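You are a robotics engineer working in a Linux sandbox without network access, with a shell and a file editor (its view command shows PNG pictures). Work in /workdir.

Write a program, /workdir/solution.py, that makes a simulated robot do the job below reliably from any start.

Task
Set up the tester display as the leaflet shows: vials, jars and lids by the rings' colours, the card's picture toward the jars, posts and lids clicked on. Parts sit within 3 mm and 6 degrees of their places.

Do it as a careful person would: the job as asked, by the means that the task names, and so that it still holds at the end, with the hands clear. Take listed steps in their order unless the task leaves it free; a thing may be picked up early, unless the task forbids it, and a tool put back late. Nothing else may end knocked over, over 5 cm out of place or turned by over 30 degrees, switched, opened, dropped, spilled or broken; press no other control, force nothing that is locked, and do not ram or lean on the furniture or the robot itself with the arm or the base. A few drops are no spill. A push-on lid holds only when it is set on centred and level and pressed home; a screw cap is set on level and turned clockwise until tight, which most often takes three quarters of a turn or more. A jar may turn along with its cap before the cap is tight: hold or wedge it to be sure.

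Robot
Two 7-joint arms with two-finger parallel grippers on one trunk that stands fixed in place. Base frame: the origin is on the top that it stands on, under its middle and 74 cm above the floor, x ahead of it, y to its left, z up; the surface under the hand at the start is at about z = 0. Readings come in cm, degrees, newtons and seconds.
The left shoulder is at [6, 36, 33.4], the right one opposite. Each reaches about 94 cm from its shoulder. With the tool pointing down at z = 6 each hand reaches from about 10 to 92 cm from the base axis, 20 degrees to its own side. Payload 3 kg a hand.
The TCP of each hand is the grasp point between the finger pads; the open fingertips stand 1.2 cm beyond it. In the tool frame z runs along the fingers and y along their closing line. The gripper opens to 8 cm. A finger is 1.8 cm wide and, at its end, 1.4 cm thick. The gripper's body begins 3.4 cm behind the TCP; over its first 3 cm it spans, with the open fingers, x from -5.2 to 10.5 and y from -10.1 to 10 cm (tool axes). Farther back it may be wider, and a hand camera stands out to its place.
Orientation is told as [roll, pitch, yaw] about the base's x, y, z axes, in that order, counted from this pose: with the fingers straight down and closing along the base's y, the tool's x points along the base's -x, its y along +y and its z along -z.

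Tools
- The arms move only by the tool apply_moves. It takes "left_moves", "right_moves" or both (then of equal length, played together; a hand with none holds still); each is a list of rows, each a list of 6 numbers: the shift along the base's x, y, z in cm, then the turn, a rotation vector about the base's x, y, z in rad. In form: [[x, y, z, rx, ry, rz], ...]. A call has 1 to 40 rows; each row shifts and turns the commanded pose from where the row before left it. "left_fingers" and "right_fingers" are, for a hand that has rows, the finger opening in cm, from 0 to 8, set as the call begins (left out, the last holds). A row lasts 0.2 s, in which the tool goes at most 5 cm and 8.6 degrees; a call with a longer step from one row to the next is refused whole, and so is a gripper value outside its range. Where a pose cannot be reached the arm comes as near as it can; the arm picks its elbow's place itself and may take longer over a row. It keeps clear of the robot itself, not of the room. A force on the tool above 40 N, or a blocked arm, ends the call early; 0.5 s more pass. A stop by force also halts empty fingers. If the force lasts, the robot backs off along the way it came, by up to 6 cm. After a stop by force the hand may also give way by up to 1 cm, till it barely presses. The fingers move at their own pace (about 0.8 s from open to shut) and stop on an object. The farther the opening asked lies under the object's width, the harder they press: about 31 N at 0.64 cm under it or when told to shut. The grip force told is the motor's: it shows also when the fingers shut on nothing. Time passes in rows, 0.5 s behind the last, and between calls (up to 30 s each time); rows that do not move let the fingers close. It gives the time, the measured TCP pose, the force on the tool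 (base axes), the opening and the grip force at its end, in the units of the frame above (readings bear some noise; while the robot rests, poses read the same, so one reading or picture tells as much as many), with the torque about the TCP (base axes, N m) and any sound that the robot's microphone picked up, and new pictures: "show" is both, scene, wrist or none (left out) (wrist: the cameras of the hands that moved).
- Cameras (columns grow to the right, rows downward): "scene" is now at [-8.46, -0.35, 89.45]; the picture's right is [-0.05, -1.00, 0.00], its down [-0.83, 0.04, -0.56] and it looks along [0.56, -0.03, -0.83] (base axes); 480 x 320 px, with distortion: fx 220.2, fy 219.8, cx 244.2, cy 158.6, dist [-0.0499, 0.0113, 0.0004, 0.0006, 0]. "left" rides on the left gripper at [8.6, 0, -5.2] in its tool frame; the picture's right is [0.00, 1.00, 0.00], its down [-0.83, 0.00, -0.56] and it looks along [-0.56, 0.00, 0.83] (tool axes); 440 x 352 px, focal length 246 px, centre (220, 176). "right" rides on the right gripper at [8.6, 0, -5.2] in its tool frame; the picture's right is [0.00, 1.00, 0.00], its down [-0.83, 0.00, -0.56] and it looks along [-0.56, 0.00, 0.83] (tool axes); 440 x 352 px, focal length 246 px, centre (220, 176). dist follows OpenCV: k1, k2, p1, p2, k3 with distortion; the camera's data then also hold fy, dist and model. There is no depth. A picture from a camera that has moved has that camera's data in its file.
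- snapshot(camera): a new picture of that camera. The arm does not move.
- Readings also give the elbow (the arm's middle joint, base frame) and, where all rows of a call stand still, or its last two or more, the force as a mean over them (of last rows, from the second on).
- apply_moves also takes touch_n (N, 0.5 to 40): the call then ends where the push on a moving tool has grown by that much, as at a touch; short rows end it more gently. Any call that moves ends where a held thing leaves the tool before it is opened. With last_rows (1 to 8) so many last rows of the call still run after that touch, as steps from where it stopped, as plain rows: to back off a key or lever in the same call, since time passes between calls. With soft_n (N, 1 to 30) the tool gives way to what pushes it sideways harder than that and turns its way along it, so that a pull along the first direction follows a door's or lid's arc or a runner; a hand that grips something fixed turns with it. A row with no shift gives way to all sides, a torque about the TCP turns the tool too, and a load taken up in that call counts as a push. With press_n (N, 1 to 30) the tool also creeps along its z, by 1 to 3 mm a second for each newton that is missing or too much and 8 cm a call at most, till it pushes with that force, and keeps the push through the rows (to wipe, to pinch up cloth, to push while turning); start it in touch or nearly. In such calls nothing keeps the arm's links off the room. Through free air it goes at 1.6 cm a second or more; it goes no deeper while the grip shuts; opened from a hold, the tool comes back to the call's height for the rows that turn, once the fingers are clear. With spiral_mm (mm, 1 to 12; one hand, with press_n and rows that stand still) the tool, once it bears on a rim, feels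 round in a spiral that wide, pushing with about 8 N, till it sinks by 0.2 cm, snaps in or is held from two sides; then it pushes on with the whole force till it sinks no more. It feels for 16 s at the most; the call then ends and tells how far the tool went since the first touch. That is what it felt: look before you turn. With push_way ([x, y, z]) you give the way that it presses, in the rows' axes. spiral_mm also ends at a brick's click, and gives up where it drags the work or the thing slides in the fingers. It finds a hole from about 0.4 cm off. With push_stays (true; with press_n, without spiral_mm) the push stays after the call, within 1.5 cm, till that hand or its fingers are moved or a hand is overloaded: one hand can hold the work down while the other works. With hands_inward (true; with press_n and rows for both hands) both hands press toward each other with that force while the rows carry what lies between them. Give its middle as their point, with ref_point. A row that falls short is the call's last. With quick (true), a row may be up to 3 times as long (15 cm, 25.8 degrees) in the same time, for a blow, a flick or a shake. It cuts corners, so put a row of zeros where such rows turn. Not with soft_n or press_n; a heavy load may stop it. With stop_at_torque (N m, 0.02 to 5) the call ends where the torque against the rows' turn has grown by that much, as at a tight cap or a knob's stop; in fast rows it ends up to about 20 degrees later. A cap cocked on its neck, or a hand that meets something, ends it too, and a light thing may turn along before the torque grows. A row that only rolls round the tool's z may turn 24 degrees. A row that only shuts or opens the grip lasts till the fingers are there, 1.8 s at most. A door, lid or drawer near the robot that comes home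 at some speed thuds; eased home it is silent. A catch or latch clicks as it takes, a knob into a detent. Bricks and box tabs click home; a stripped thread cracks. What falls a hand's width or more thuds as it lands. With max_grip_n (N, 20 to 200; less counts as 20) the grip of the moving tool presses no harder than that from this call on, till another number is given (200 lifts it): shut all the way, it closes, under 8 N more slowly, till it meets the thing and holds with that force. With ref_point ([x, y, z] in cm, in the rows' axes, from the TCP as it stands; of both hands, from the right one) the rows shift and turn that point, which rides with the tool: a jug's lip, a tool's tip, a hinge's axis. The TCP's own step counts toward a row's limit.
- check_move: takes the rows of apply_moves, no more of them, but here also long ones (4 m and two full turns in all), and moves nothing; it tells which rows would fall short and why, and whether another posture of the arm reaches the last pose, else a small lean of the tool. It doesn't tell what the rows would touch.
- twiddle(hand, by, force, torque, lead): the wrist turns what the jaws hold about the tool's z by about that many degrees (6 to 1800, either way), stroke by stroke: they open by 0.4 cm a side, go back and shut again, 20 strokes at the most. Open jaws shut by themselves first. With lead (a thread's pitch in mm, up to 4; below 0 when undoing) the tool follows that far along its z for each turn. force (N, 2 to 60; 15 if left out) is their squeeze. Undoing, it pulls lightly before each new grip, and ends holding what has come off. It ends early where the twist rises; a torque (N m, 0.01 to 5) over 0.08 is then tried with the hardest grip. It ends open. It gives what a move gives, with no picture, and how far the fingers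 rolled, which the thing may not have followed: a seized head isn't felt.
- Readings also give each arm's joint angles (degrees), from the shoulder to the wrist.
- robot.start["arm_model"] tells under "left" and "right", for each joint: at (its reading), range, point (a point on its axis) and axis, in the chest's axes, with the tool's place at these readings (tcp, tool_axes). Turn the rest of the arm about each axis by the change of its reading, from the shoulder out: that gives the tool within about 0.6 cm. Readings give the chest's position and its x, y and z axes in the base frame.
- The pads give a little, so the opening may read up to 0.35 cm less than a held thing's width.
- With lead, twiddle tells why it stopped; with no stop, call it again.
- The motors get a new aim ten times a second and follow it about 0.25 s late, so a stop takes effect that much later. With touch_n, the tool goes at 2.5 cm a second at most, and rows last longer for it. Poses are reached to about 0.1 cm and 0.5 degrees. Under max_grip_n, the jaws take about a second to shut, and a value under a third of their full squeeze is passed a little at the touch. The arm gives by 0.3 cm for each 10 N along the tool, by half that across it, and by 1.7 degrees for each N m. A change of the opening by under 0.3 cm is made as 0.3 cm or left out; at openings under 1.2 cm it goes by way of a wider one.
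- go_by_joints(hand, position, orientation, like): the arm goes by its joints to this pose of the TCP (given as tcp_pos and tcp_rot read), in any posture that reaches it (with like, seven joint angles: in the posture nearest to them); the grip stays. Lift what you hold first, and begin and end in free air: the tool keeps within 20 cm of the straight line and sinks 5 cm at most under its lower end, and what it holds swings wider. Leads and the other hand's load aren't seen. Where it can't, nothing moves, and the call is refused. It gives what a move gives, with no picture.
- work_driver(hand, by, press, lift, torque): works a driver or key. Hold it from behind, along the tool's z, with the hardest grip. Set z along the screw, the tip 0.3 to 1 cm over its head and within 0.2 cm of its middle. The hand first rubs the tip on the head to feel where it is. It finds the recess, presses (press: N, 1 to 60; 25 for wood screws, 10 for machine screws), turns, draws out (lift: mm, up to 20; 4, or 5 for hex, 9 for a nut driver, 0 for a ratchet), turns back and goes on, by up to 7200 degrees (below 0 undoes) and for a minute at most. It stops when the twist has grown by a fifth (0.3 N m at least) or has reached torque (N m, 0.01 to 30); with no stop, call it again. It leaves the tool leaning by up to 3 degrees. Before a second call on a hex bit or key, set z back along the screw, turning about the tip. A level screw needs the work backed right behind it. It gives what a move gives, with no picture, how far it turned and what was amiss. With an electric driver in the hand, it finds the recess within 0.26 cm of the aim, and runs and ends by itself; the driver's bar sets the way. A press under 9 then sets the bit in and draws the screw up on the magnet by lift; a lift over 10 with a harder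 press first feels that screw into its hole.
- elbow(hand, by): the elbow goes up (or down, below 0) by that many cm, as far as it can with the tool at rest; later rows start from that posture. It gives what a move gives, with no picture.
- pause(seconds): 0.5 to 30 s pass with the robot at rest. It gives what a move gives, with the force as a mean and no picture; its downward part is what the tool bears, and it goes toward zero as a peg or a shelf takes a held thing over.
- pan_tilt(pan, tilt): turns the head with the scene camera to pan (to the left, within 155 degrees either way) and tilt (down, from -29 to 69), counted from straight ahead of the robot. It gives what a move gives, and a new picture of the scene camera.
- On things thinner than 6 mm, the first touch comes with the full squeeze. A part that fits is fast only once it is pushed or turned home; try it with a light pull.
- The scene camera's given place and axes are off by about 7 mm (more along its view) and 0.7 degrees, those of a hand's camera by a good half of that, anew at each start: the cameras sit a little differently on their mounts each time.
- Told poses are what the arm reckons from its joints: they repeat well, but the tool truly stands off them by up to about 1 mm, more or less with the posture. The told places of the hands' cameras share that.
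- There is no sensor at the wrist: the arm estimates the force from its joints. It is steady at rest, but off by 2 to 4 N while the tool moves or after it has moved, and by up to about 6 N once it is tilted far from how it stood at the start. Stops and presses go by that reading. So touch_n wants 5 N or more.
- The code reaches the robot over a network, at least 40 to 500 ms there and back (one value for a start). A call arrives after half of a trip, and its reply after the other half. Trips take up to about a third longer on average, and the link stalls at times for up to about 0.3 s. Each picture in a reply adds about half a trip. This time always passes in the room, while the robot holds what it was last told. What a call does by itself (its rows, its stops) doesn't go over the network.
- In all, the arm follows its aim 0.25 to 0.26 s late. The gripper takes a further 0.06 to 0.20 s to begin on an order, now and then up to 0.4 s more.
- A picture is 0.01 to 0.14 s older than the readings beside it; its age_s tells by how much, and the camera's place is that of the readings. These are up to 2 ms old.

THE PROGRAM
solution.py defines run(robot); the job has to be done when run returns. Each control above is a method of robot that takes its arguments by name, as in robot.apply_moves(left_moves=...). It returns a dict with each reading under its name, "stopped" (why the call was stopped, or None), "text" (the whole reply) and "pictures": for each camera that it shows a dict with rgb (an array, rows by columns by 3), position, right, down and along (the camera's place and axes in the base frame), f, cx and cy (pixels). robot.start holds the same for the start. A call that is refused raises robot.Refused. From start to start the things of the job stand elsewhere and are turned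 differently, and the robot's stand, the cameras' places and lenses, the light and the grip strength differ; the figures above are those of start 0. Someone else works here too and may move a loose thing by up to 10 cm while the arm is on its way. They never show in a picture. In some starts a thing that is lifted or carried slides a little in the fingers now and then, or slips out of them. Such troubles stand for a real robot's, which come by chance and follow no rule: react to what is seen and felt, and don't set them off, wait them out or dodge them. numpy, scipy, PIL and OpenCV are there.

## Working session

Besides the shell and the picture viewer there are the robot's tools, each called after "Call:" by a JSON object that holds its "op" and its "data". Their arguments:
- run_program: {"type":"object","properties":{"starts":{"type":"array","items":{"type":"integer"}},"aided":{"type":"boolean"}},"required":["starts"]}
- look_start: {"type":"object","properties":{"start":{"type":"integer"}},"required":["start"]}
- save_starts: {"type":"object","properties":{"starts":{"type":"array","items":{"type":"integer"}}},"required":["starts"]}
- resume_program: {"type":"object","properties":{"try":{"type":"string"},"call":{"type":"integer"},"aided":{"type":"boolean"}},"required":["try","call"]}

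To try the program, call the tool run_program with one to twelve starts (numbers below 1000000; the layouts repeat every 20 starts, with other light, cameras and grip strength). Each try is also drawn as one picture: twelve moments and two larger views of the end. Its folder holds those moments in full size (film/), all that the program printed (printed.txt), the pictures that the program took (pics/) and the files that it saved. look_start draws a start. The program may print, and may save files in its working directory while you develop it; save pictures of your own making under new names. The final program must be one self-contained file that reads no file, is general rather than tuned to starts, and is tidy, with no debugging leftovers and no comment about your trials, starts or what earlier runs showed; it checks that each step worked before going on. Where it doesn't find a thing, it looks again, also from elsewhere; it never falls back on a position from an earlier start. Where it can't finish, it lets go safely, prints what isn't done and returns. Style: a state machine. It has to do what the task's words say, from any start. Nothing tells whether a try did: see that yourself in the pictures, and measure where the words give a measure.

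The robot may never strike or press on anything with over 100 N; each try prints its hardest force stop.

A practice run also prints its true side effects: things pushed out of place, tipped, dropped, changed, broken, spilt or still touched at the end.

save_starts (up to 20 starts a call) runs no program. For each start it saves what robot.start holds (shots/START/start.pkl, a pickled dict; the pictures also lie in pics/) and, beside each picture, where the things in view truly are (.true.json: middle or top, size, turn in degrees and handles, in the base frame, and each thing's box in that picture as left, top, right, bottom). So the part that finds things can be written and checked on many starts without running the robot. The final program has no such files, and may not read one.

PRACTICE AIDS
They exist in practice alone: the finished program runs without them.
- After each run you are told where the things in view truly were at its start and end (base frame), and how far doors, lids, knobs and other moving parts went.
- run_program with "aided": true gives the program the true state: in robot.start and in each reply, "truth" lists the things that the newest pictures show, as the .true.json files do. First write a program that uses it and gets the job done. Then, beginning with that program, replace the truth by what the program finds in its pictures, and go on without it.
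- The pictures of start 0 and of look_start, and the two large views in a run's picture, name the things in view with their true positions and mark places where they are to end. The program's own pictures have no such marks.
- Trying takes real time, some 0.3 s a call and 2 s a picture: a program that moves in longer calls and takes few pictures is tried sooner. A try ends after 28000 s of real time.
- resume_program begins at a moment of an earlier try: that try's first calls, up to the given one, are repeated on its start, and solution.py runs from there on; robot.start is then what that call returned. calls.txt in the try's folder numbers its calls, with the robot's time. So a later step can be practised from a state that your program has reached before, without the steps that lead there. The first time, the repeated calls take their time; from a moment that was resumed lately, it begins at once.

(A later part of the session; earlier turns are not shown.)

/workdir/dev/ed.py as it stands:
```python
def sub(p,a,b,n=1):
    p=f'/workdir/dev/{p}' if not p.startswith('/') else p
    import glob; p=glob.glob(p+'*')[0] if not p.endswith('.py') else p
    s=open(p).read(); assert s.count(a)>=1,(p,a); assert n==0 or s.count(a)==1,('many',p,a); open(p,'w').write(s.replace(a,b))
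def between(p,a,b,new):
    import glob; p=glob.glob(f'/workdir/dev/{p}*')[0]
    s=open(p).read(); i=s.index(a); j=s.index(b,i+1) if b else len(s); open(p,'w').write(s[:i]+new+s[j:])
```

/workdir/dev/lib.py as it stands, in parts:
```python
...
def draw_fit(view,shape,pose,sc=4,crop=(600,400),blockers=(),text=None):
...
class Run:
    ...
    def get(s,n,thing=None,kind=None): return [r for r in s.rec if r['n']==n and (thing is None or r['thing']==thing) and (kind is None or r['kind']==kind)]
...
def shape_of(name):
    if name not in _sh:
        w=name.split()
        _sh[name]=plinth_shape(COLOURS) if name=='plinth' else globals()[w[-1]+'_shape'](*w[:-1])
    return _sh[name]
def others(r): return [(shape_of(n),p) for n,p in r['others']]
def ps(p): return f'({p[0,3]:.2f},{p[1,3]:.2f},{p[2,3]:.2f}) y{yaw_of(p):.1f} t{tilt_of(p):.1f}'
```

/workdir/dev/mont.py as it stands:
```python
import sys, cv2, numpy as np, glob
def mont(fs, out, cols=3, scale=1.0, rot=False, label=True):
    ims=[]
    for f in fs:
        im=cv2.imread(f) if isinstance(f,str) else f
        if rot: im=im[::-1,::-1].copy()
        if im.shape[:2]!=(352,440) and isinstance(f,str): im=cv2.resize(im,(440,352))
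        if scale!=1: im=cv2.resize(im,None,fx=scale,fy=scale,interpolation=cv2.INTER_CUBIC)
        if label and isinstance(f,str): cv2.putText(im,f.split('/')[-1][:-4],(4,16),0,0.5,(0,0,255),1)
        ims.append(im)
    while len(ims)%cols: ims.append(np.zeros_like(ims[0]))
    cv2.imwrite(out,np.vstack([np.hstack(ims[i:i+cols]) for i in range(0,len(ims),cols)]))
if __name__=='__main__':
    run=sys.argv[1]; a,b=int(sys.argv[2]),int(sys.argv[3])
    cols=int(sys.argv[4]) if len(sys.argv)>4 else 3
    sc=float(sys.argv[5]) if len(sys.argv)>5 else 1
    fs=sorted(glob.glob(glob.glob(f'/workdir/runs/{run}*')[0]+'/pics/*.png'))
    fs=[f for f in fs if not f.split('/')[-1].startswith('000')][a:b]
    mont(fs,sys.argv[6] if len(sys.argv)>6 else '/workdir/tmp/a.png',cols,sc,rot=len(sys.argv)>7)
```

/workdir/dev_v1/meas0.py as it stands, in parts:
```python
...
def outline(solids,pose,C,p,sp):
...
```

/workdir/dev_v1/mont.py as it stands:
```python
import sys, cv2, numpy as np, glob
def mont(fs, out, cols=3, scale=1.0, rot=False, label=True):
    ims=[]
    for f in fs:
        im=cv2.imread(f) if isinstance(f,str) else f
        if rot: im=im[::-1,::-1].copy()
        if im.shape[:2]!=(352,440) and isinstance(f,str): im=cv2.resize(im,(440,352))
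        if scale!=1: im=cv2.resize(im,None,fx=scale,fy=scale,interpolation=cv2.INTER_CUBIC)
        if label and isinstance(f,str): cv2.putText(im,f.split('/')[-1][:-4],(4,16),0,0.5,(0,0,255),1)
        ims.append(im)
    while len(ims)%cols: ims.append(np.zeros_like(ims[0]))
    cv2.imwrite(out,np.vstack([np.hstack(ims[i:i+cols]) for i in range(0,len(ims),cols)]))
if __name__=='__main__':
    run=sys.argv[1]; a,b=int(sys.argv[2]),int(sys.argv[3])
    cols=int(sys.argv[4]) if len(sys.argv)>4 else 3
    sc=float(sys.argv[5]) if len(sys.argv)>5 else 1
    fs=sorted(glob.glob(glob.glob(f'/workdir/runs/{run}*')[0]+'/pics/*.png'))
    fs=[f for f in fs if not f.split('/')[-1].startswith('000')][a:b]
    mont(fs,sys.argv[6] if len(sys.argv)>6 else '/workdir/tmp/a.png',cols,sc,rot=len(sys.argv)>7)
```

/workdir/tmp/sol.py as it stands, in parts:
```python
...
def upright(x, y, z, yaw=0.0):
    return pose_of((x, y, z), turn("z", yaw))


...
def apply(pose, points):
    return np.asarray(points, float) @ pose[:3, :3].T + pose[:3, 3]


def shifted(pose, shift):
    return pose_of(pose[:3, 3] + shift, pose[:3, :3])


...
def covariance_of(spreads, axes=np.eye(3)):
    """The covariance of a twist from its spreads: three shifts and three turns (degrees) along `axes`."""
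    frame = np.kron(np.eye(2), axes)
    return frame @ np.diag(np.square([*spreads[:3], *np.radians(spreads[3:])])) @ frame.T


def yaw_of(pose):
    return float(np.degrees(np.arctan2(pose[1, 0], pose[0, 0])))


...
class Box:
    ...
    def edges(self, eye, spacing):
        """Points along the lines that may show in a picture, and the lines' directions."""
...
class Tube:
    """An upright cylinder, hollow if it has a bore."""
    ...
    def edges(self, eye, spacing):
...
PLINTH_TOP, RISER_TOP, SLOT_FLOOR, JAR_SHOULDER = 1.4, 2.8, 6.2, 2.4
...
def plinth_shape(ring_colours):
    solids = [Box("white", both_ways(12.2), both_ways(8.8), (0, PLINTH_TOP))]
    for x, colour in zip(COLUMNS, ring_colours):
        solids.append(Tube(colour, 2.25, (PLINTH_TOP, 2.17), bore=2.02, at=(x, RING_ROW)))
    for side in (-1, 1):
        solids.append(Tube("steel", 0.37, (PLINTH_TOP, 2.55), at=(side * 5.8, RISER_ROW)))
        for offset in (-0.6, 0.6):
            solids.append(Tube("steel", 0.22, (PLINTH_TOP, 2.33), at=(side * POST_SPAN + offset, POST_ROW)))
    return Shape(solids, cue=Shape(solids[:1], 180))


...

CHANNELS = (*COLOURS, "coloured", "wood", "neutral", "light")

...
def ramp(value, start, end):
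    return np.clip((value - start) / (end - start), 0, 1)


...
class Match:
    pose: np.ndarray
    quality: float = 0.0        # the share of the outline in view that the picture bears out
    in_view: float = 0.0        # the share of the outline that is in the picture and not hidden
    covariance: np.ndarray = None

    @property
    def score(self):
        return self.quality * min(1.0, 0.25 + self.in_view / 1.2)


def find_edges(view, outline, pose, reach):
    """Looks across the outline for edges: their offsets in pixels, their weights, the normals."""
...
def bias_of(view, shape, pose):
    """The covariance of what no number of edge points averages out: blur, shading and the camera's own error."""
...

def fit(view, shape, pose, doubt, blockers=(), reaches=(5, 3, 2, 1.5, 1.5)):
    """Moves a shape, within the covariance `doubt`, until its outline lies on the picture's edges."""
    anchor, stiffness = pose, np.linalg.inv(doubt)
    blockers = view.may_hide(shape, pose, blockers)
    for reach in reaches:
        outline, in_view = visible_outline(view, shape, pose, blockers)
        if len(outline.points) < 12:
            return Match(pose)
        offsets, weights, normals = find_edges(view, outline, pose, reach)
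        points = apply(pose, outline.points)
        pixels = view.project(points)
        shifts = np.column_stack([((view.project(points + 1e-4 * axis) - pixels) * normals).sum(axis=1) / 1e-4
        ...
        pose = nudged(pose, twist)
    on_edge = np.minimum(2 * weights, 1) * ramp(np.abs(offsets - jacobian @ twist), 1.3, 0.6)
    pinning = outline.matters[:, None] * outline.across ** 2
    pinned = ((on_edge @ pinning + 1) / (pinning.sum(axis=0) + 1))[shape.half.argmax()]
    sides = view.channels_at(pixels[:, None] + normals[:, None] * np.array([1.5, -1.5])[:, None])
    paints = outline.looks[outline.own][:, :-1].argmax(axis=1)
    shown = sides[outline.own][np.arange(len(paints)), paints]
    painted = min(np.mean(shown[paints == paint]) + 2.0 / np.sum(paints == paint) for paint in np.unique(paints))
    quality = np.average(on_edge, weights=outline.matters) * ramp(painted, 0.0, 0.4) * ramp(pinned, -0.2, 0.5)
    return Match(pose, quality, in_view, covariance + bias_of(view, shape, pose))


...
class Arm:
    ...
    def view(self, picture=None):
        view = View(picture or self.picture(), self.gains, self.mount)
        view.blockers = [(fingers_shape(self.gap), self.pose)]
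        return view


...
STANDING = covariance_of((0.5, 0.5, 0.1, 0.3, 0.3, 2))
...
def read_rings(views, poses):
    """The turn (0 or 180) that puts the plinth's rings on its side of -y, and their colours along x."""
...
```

View /workdir/tmp/a.png

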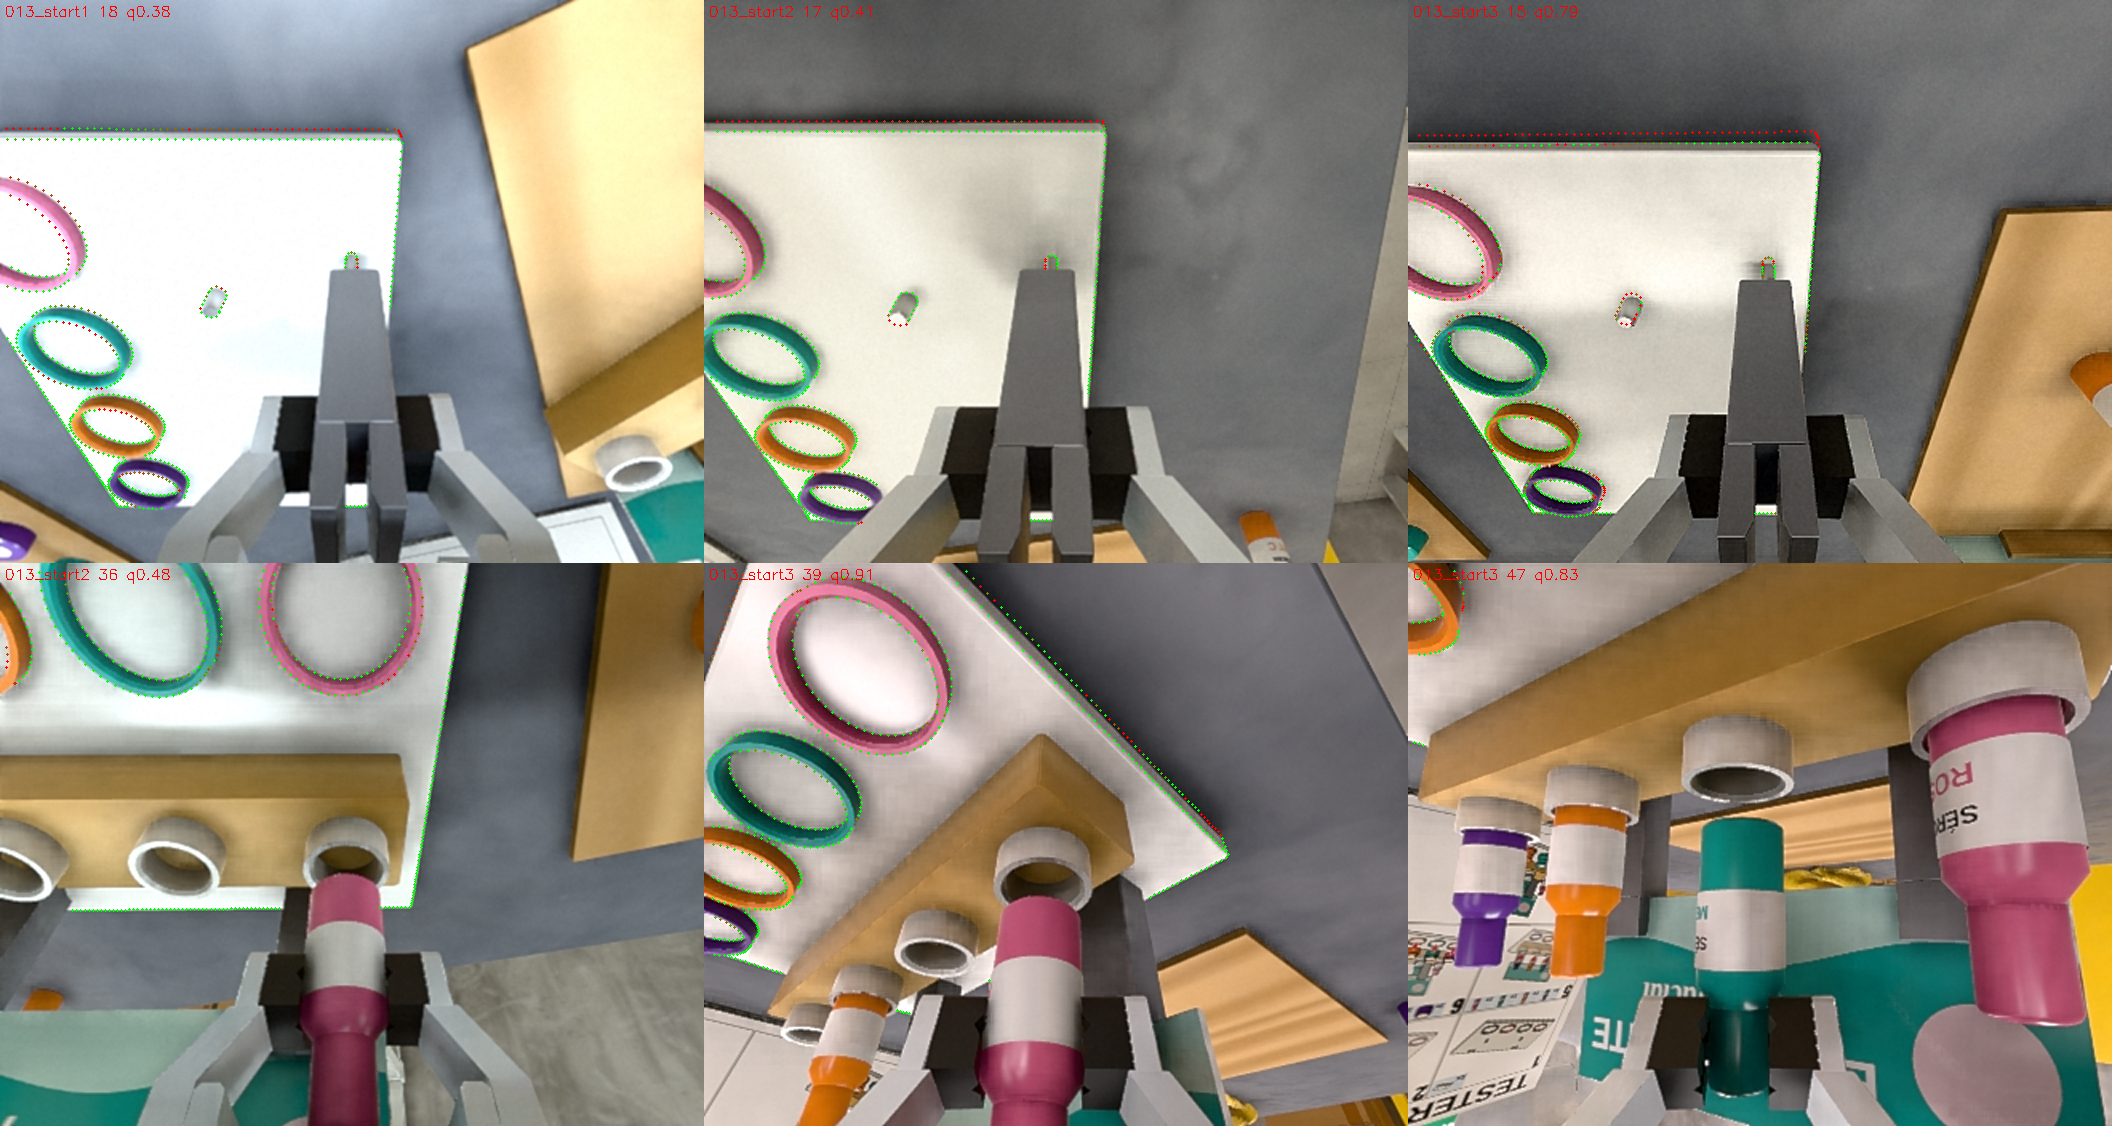

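```bash
cd /workdir/dev; python3 - <<'EOF'
from ed import *
sub('p3',"    return Match(pose, quality, in_view, covariance + bias_of(view, shape, pose))","    DBG[:] = [np.average(on_edge, weights=outline.matters), pinned, {CHANNELS[p]: (round(float(np.mean(shown[paints == p])),2), int(np.sum(paints == p))) for p in np.unique(paints)}]\n    return Match(pose, quality, in_view, covariance + bias_of(view, shape, pose))")
sub('p3',"CHANNELS = (*COL","DBG = []\nCHANNELS = (*COL")
EOF
python3 - <<'EOF'
from lib import *
import sol
for name in ('013_start1','013_start2','013_start3'):
    R=Run(name)
    r=[r for r in R.rec if r['thing']=='plinth'][0]
    flip,cols=read_rings([R.view(r)],[r['pose']]); P=plinth_shape(cols)
    for r in R.rec:
        if r['kind']=='held' or r['v']<0.3 or (r['q']>0.55): continue
        if r['kind']=='find': continue
        v=R.view(r); sh=P if r['thing']=='plinth' else shape_of(r['thing'])
        t=time.time(); m=fit(v,sh,r['pose'],STANDING,[(P if n=='plinth' else shape_of(n),p) for n,p in r['others']],(1.5,1.5))
        print(name,r['n'],r['thing'],r['state'],f"q{r['q']:.2f} v{r['v']:.2f} -> {m.quality:.2f}",np.round(sol.DBG[:2],2),sol.DBG[2],f'{time.time()-t:.2f}s')
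EOF
```

```text
013_start1 15 orange lid find_parts q0.03 v1.00 -> 0.03 [0.18 0.19] {'orange': (0.09, 49), 'neutral': (1.0, 24)} 0.01s
013_start1 15 purple lid find_parts q0.01 v1.00 -> 0.01 [0.18 0.18] {'purple': (0.0, 44), 'neutral': (1.0, 22)} 0.01s
013_start1 16 pink lid approach q0.32 v0.95 -> 0.32 [0.52 0.52] {'pink': (0.21, 60), 'neutral': (1.0, 30)} 0.01s
013_start1 16 orange lid approach q0.47 v1.00 -> 0.45 [0.71 0.75] {'orange': (0.23, 66), 'neutral': (1.0, 32)} 0.01s
013_start1 17 orange lid approach q0.53 v0.85 -> 0.53 [0.74 0.81] {'orange': (0.26, 64), 'neutral': (0.99, 33)} 0.01s
013_start1 18 plinth align q0.38 v0.65 -> 0.39 [0.79 0.75] {'pink': (0.54, 56), 'teal': (0.86, 99), 'orange': (0.18, 95), 'purple': (0.59, 85), 'neutral': (0.99, 630)} 0.03s
013_start1 19 plinth align q0.51 v0.66 -> 0.49 [0.8  0.74] {'pink': (0.52, 56), 'teal': (0.82, 99), 'orange': (0.23, 95), 'purple': (0.64, 85), 'neutral': (0.99, 628)} 0.02s
013_start1 21 orange lid approach q0.43 v1.00 -> 0.43 [0.7  0.77] {'orange': (0.22, 71), 'neutral': (1.0, 34)} 0.01s
013_start1 35 card approach q0.38 v1.00 -> 0.30 [0.42 0.31] {'neutral': (0.74, 580)} 0.01s
013_start1 39 card approach q0.37 v1.00 -> 0.37 [0.42 0.41] {'neutral': (0.73, 583)} 0.01s
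013_start2 17 plinth align q0.41 v0.61 -> 0.42 [0.89 0.79] {'pink': (0.91, 43), 'teal': (0.92, 92), 'orange': (0.17, 98), 'purple': (0.72, 74), 'neutral': (1.0, 589)} 0.03s
013_start2 18 plinth align q0.45 v0.60 -> 0.46 [0.88 0.79] {'pink': (0.89, 43), 'teal': (0.95, 92), 'orange': (0.19, 98), 'purple': (0.75, 70), 'neutral': (1.0, 582)} 0.03s
013_start2 36 plinth align q0.48 v0.31 -> 0.44 [0.92 0.9 ] {'pink': (1.0, 81), 'teal': (1.0, 83), 'orange': (0.09, 20), 'neutral': (0.98, 313)} 0.03s
013_start3 66 purple lid approach q0.26 v1.00 -> 0.27 [0.73 0.73] {'purple': (0.13, 114), 'neutral': (1.0, 56)} 0.01s
013_start3 68 purple lid approach q0.28 v1.00 -> 0.25 [0.73 0.71] {'purple': (0.12, 116), 'neutral': (1.0, 56)} 0.01s
013_start3 70 purple lid approach q0.31 v1.00 -> 0.28 [0.73 0.72] {'purple': (0.14, 114), 'neutral': (1.0, 56)} 0.01s
013_start3 72 purple lid approach q0.31 v1.00 -> 0.27 [0.73 0.7 ] {'purple': (0.13, 114), 'neutral': (1.0, 56)} 0.01s
013_start3 74 purple lid approach q0.33 v1.00 -> 0.31 [0.76 0.75] {'purple': (0.15, 116), 'neutral': (1.0, 56)} 0.01s
```

```bash
cd /workdir/dev; python3 - <<'EOF'
from lib import *
ims=[]
for name,n in (('013_start1',15),('013_start1',16),('013_start3',66),('013_start1',14),('013_start2',17),('013_start3',65)):
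    R=Run(name)
    im=cv2.imread(R.pics[n-1]); im=cv2.resize(im,None,fx=1.5,fy=1.5,interpolation=cv2.INTER_CUBIC); cv2.putText(im,f'{name} {n}',(4,16),0,0.5,(0,0,255),1); ims.append(im)
mont(ims,'/workdir/tmp/a.png',3)
EOF
```

```text
(no output)
```

View /workdir/tmp/a.png

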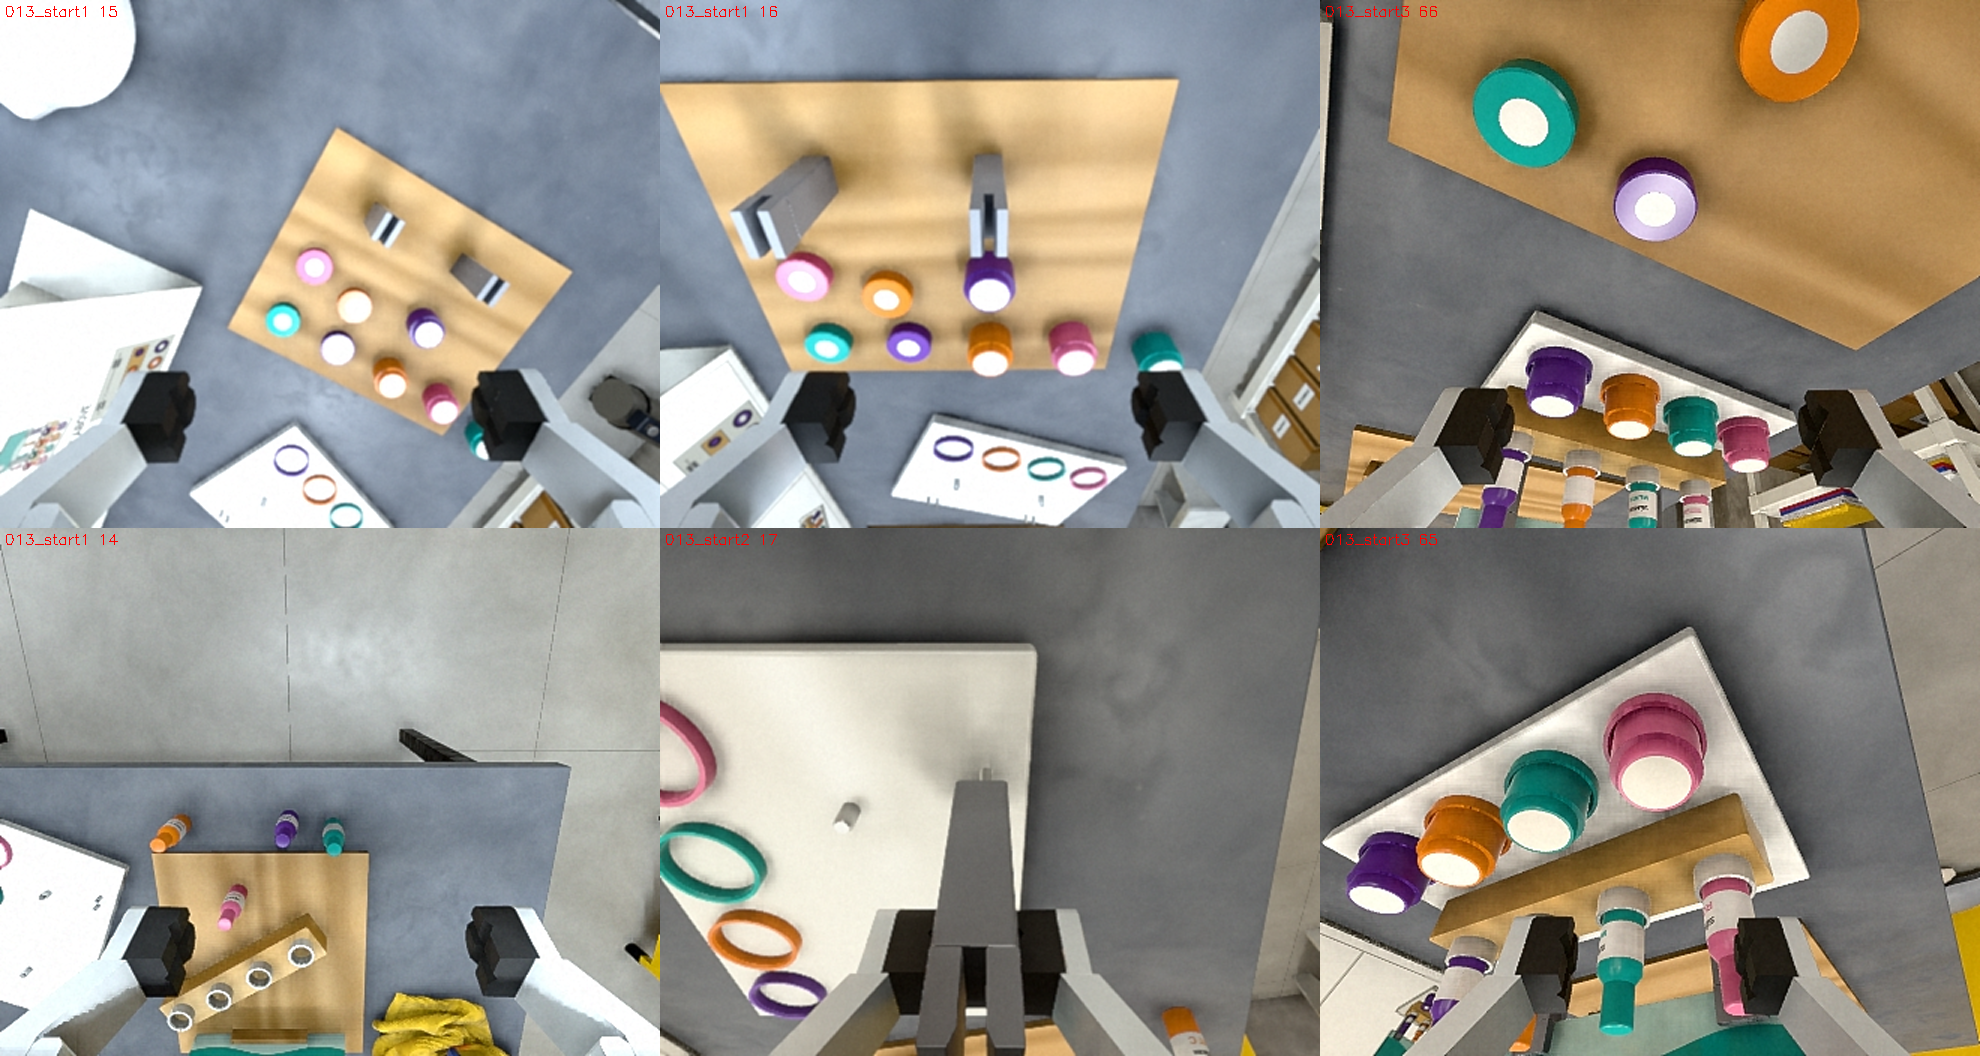

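```bash
cd /workdir/dev; python3 - <<'EOF'
from ed import *
sub('p3',"DBG = []\n","")
between('p3',"    DBG[:]","    return Match(pose, quality","")
sub('p3','''    in_view: float = 0.0        # the share of the outline that is in the picture and not hidden
    covariance: np.ndarray = None

    @property
    def score(self):
        return self.quality * min(1.0, 0.25 + self.in_view / 1.2)
''','''    in_view: float = 0.0        # the share of the outline that is in the picture and not hidden
    painted: float = 0.0        # how well the shape's own paints show within it
    covariance: np.ndarray = None

    @property
    def score(self):
        """How sure it is that this is the thing, when nothing says that it should be here."""
        return self.quality * self.painted * min(1.0, 0.25 + self.in_view / 1.2)
''')
sub('p3','''    quality = np.average(on_edge, weights=outline.matters) * ramp(painted, 0.0, 0.4) * ramp(pinned, -0.2, 0.5)
    return Match(pose, quality, in_view, covariance + bias_of(view, shape, pose))
''','''    quality = np.average(on_edge, weights=outline.matters) * ramp(pinned, -0.2, 0.5)
    return Match(pose, quality, in_view, ramp(painted, 0.0, 0.35), covariance + bias_of(view, shape, pose))


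def best_fit(view, shape, pose, doubt, blockers=()):
    """As `fit`, but tried from all round the pose where the outline may have caught on a wrong edge."""
    best = fit(view, shape, pose, doubt, blockers)
    if best.quality < 0.93 and best.in_view > 0.1:
        step = 4 * np.linalg.norm(apply(pose, shape.skin) - view.eye, axis=1).min() / view.focal
        for shift in ((0, 0, 0), (1, 0, 0), (-1, 0, 0), (0, 1, 0), (0, -1, 0)):
            match = fit(view, shape, pose, doubt, blockers, (2.5, 2, 1.5, 1.5), shifted(pose, step * np.array(shift)))
            best = match if match.quality > best.quality + 0.02 else best
    return best
''')
sub('p3','''def fit(view, shape, pose, doubt, blockers=(), reaches=(5, 3, 2, 1.5, 1.5)):
    """Moves a shape, within the covariance `doubt`, until its outline lies on the picture's edges."""
    anchor, stiffness = pose, np.linalg.inv(doubt)
''','''def fit(view, shape, anchor, doubt, blockers=(), reaches=(5, 3, 2, 1.5, 1.5), start=None):
    """Moves a shape, within the covariance `doubt` of a pose, until its outline lies on the picture's edges."""
    pose, stiffness = anchor if start is None else start, np.linalg.inv(doubt)
''')
sub('p2',"Tube(colour, 2.25, (PLINTH_TOP, 2.17), bore=2.02,","Tube(colour, 2.24, (PLINTH_TOP, 2.17), bore=2.04,")
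EOF
python3 - <<'EOF'
from lib import *
import sol
for name in ('012_start0','013_start1','013_start2','013_start3'):
    R=Run(name)
    r=[r for r in R.rec if r['thing']=='plinth'][0]
    flip,cols=read_rings([R.view(r)],[r['pose']]); P=plinth_shape(cols)
    last=r['pose'] if name!='013_start3' else upright(54.12,-6.16,0,177.2)
    rng=np.random.default_rng(0)
    for r in R.rec:
        if r['kind']!='match' or r['thing']!='plinth' or r['state']!='align': continue
        v=R.view(r); B=[(shape_of(n),p) for n,p in r['others']]
        out=[];t=time.time()
        for k in range(6):
            pr=upright(*(r['pose'][:2,3]+rng.normal(0,.15,2)),0,yaw_of(r['pose'])+rng.normal(0,.4))
            m=best_fit(v,P,pr,covariance_of((.5,.5,.08,.2,.2,2)),B); out.append([*m.pose[:3,3],yaw_of(m.pose),m.quality])
        out=np.array(out)
        print(name,r['n'],r['cam'],f"q{r['q']:.2f} v{r['v']:.2f}",ps(r['pose']),'->',out.mean(0),'sd',out.std(0),f'{(time.time()-t)/6:.2f}s')
EOF
```

```text
012_start0 16 left q0.59 v0.65 (55.04,-2.12,-0.04) y-70.3 t0.1 -> [ 55.03  -2.14  -0.05 -70.29   0.9 ] sd [0. 0. 0. 0. 0.] 0.27s
012_start0 40 left q0.71 v0.28 (55.16,-2.19,-0.05) y-70.2 t0.2 -> [ 55.15  -2.21  -0.08 -70.2    0.98] sd [0. 0. 0. 0. 0.] 0.06s
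012_start0 72 right q0.82 v0.45 (55.08,-2.10,-0.19) y-70.1 t0.1 -> [ 55.09  -2.09  -0.19 -70.07   0.82] sd [0.02 0.   0.03 0.03 0.01] 0.38s
012_start0 77 left q0.73 v0.71 (55.00,-2.07,-0.06) y-70.0 t0.0 -> [ 55.    -2.08  -0.07 -69.98   0.95] sd [0. 0. 0. 0. 0.] 0.06s
012_start0 78 left q0.73 v0.63 (55.08,-1.99,-0.08) y-70.0 t0.1 -> [ 55.08  -2.    -0.1  -69.94   0.96] sd [0. 0. 0. 0. 0.] 0.05s
012_start0 120 right q0.86 v0.39 (54.94,-1.83,-0.09) y-69.6 t0.2 -> [ 54.87  -1.75  -0.09 -69.67   0.89] sd [0.   0.   0.   0.01 0.  ] 0.35s
012_start0 147 right q0.72 v0.36 (54.98,-1.92,-0.26) y-69.9 t0.2 -> [ 54.98  -1.91  -0.23 -69.8    0.7 ] sd [0.02 0.01 0.05 0.11 0.04] 0.36s
012_start0 151 right q0.70 v0.29 (54.97,-1.86,-0.21) y-69.8 t0.3 -> [ 54.93  -1.85  -0.2  -69.75   0.72] sd [0.04 0.01 0.02 0.04 0.02] 0.34s
012_start0 155 right q0.86 v0.37 (54.89,-1.82,-0.15) y-69.7 t0.5 -> [ 54.9   -1.83  -0.15 -69.73   0.85] sd [0.02 0.03 0.02 0.14 0.03] 0.31s
012_start0 159 left q0.75 v0.37 (54.91,-1.87,0.04) y-69.7 t0.3 -> [ 54.93  -1.85   0.02 -69.78   0.79] sd [0.   0.   0.   0.01 0.  ] 0.32s
013_start1 18 left q0.38 v0.65 (53.65,-4.31,0.00) y156.7 t0.1 -> [ 53.64  -4.31  -0.02 156.69   0.84] sd [0. 0. 0. 0. 0.] 0.26s
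013_start1 19 left q0.51 v0.66 (53.64,-4.33,-0.00) y156.7 t0.1 -> [ 53.63  -4.32  -0.02 156.68   0.85] sd [0. 0. 0. 0. 0.] 0.26s
013_start1 23 left q0.62 v0.31 (53.69,-4.39,0.04) y156.8 t0.4 -> [ 53.68  -4.39  -0.01 156.8    0.9 ] sd [0. 0. 0. 0. 0.] 0.29s
013_start1 28 right q0.92 v0.43 (53.70,-4.42,-0.03) y157.2 t0.1 -> [ 53.68  -4.42  -0.04 157.18   0.93] sd [0. 0. 0. 0. 0.] 0.35s
013_start2 17 left q0.41 v0.61 (51.31,3.29,0.05) y-106.9 t0.1 -> [  51.31    3.29    0.05 -106.9     0.91] sd [0. 0. 0. 0. 0.] 0.28s
013_start2 18 left q0.45 v0.60 (51.31,3.27,0.07) y-106.9 t0.1 -> [  51.31    3.27    0.06 -106.9     0.92] sd [0. 0. 0. 0. 0.] 0.28s
013_start2 22 left q0.95 v0.25 (51.28,3.36,0.08) y-106.7 t0.4 -> [  51.28    3.36    0.05 -106.68    0.96] sd [0. 0. 0. 0. 0.] 0.06s
013_start2 27 right q0.86 v0.43 (51.23,3.39,0.00) y-106.4 t0.5 -> [  51.24    3.38    0.03 -106.43    0.73] sd [0.02 0.   0.   0.07 0.02] 0.32s
013_start2 32 left q0.99 v0.54 (51.32,3.32,0.02) y-106.8 t0.1 -> [  51.32    3.33    0.02 -106.71    0.97] sd [0. 0. 0. 0. 0.] 0.05s
013_start2 36 right q0.48 v0.31 (51.24,3.38,-0.02) y-106.5 t0.2 -> [  51.26    3.38   -0.02 -106.47    0.82] sd [0.   0.   0.   0.05 0.01] 0.29s
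013_start2 40 right q0.92 v0.34 (51.21,3.44,-0.02) y-106.4 t0.2 -> [  51.23    3.44   -0.02 -106.47    0.84] sd [0.01 0.01 0.01 0.03 0.01] 0.32s
013_start2 44 right q0.92 v0.38 (51.23,3.44,-0.01) y-106.4 t0.3 -> [  51.26    3.44   -0.02 -106.4     0.81] sd [0.01 0.01 0.01 0.03 0.02] 0.36s
013_start3 15 left q0.79 v0.69 (54.13,-6.33,0.09) y178.0 t0.2 -> [ 53.95  -6.25   0.02 177.5    0.91] sd [0.07 0.03 0.03 0.22 0.05] 0.16s
013_start3 16 left q0.94 v0.68 (53.99,-6.27,0.05) y177.5 t0.2 -> [ 53.98  -6.27   0.03 177.43   0.96] sd [0. 0. 0. 0. 0.] 0.05s
013_start3 20 right q0.94 v0.25 (54.16,-6.08,0.10) y177.5 t0.4 -> [ 54.16  -6.08   0.07 177.46   0.97] sd [0. 0. 0. 0. 0.] 0.06s
013_start3 25 right q0.89 v0.33 (54.18,-6.07,0.04) y177.6 t0.2 -> [ 54.17  -6.07   0.04 177.49   0.9 ] sd [0.   0.   0.   0.01 0.  ] 0.37s
013_start3 30 left q0.98 v0.65 (54.03,-6.18,0.02) y177.5 t0.4 -> [ 54.04  -6.17  -0.01 177.46   0.98] sd [0. 0. 0. 0. 0.] 0.05s
013_start3 34 left q0.94 v0.31 (54.04,-6.16,0.03) y177.6 t0.0 -> [ 54.03  -6.17   0.01 177.54   0.9 ] sd [0.01 0.01 0.01 0.1  0.01] 0.32s
013_start3 38 right q0.91 v0.52 (54.16,-6.06,0.05) y177.3 t0.1 -> [ 54.17  -6.06   0.05 177.39   0.91] sd [0.01 0.01 0.01 0.07 0.01] 0.29s
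013_start3 39 right q0.91 v0.52 (54.14,-6.05,0.06) y177.3 t0.0 -> [ 54.14  -6.05   0.06 177.38   0.91] sd [0.01 0.01 0.01 0.07 0.  ] 0.28s
013_start3 43 right q0.92 v0.56 (53.89,-6.20,0.08) y176.6 t0.2 -> [ 53.87  -6.2    0.08 176.59   0.88] sd [0.05 0.01 0.02 0.08 0.06] 0.30s
013_start3 47 right q0.83 v0.03 (54.10,-6.10,0.07) y177.2 t0.1 -> [ 54.07  -6.16   0.06 176.05   0.71] sd [0.1  0.11 0.02 1.44 0.16] 0.06s
013_start3 48 right q0.91 v0.05 (53.94,-6.12,0.04) y176.4 t0.1 -> [ 53.93  -6.18   0.02 175.31   0.72] sd [0.12 0.07 0.03 0.9  0.16] 0.06s
013_start3 52 left q0.83 v0.37 (53.80,-6.28,0.05) y176.5 t0.2 -> [ 53.81  -6.29   0.03 176.5    0.86] sd [0.   0.01 0.   0.06 0.  ] 0.29s
013_start3 56 left q0.79 v0.52 (53.82,-6.31,0.12) y176.6 t0.5 -> [ 53.81  -6.31   0.07 176.54   0.8 ] sd [0.04 0.03 0.03 0.15 0.06] 0.33s
013_start3 60 left q0.67 v0.36 (53.82,-6.29,0.14) y176.6 t0.4 -> [ 53.81  -6.32   0.07 176.57   0.64] sd [0.05 0.12 0.07 0.11 0.07] 0.35s
013_start3 64 left q0.67 v0.45 (53.79,-6.34,0.10) y176.6 t0.2 -> [ 53.79  -6.33   0.09 176.66   0.71] sd [0.   0.   0.   0.01 0.  ] 0.32s
```

```bash
cd /workdir/dev; python3 - <<'EOF'
from lib import *
ims=[]
for name,n in (('013_start2',27),('013_start3',60),('013_start3',64),('012_start0',147)):
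    R=Run(name)
    r=[r for r in R.rec if r['thing']=='plinth'][0]
    flip,cols=read_rings([R.view(r)],[r['pose']]); P=plinth_shape(cols)
    r=R.get(n,'plinth','match')[0]; v=R.view(r)
    m=best_fit(v,P,upright(*r['pose'][:2,3],0,yaw_of(r['pose'])),covariance_of((.5,.5,.08,.2,.2,2)),others(r))
    ims.append(draw_fit(v,P,m.pose,2.2,None,others(r),f"{name} {n} q{m.quality:.2f}"))
mont(ims,'/workdir/tmp/a.png',2)
EOF
```

```text
(no output)
```

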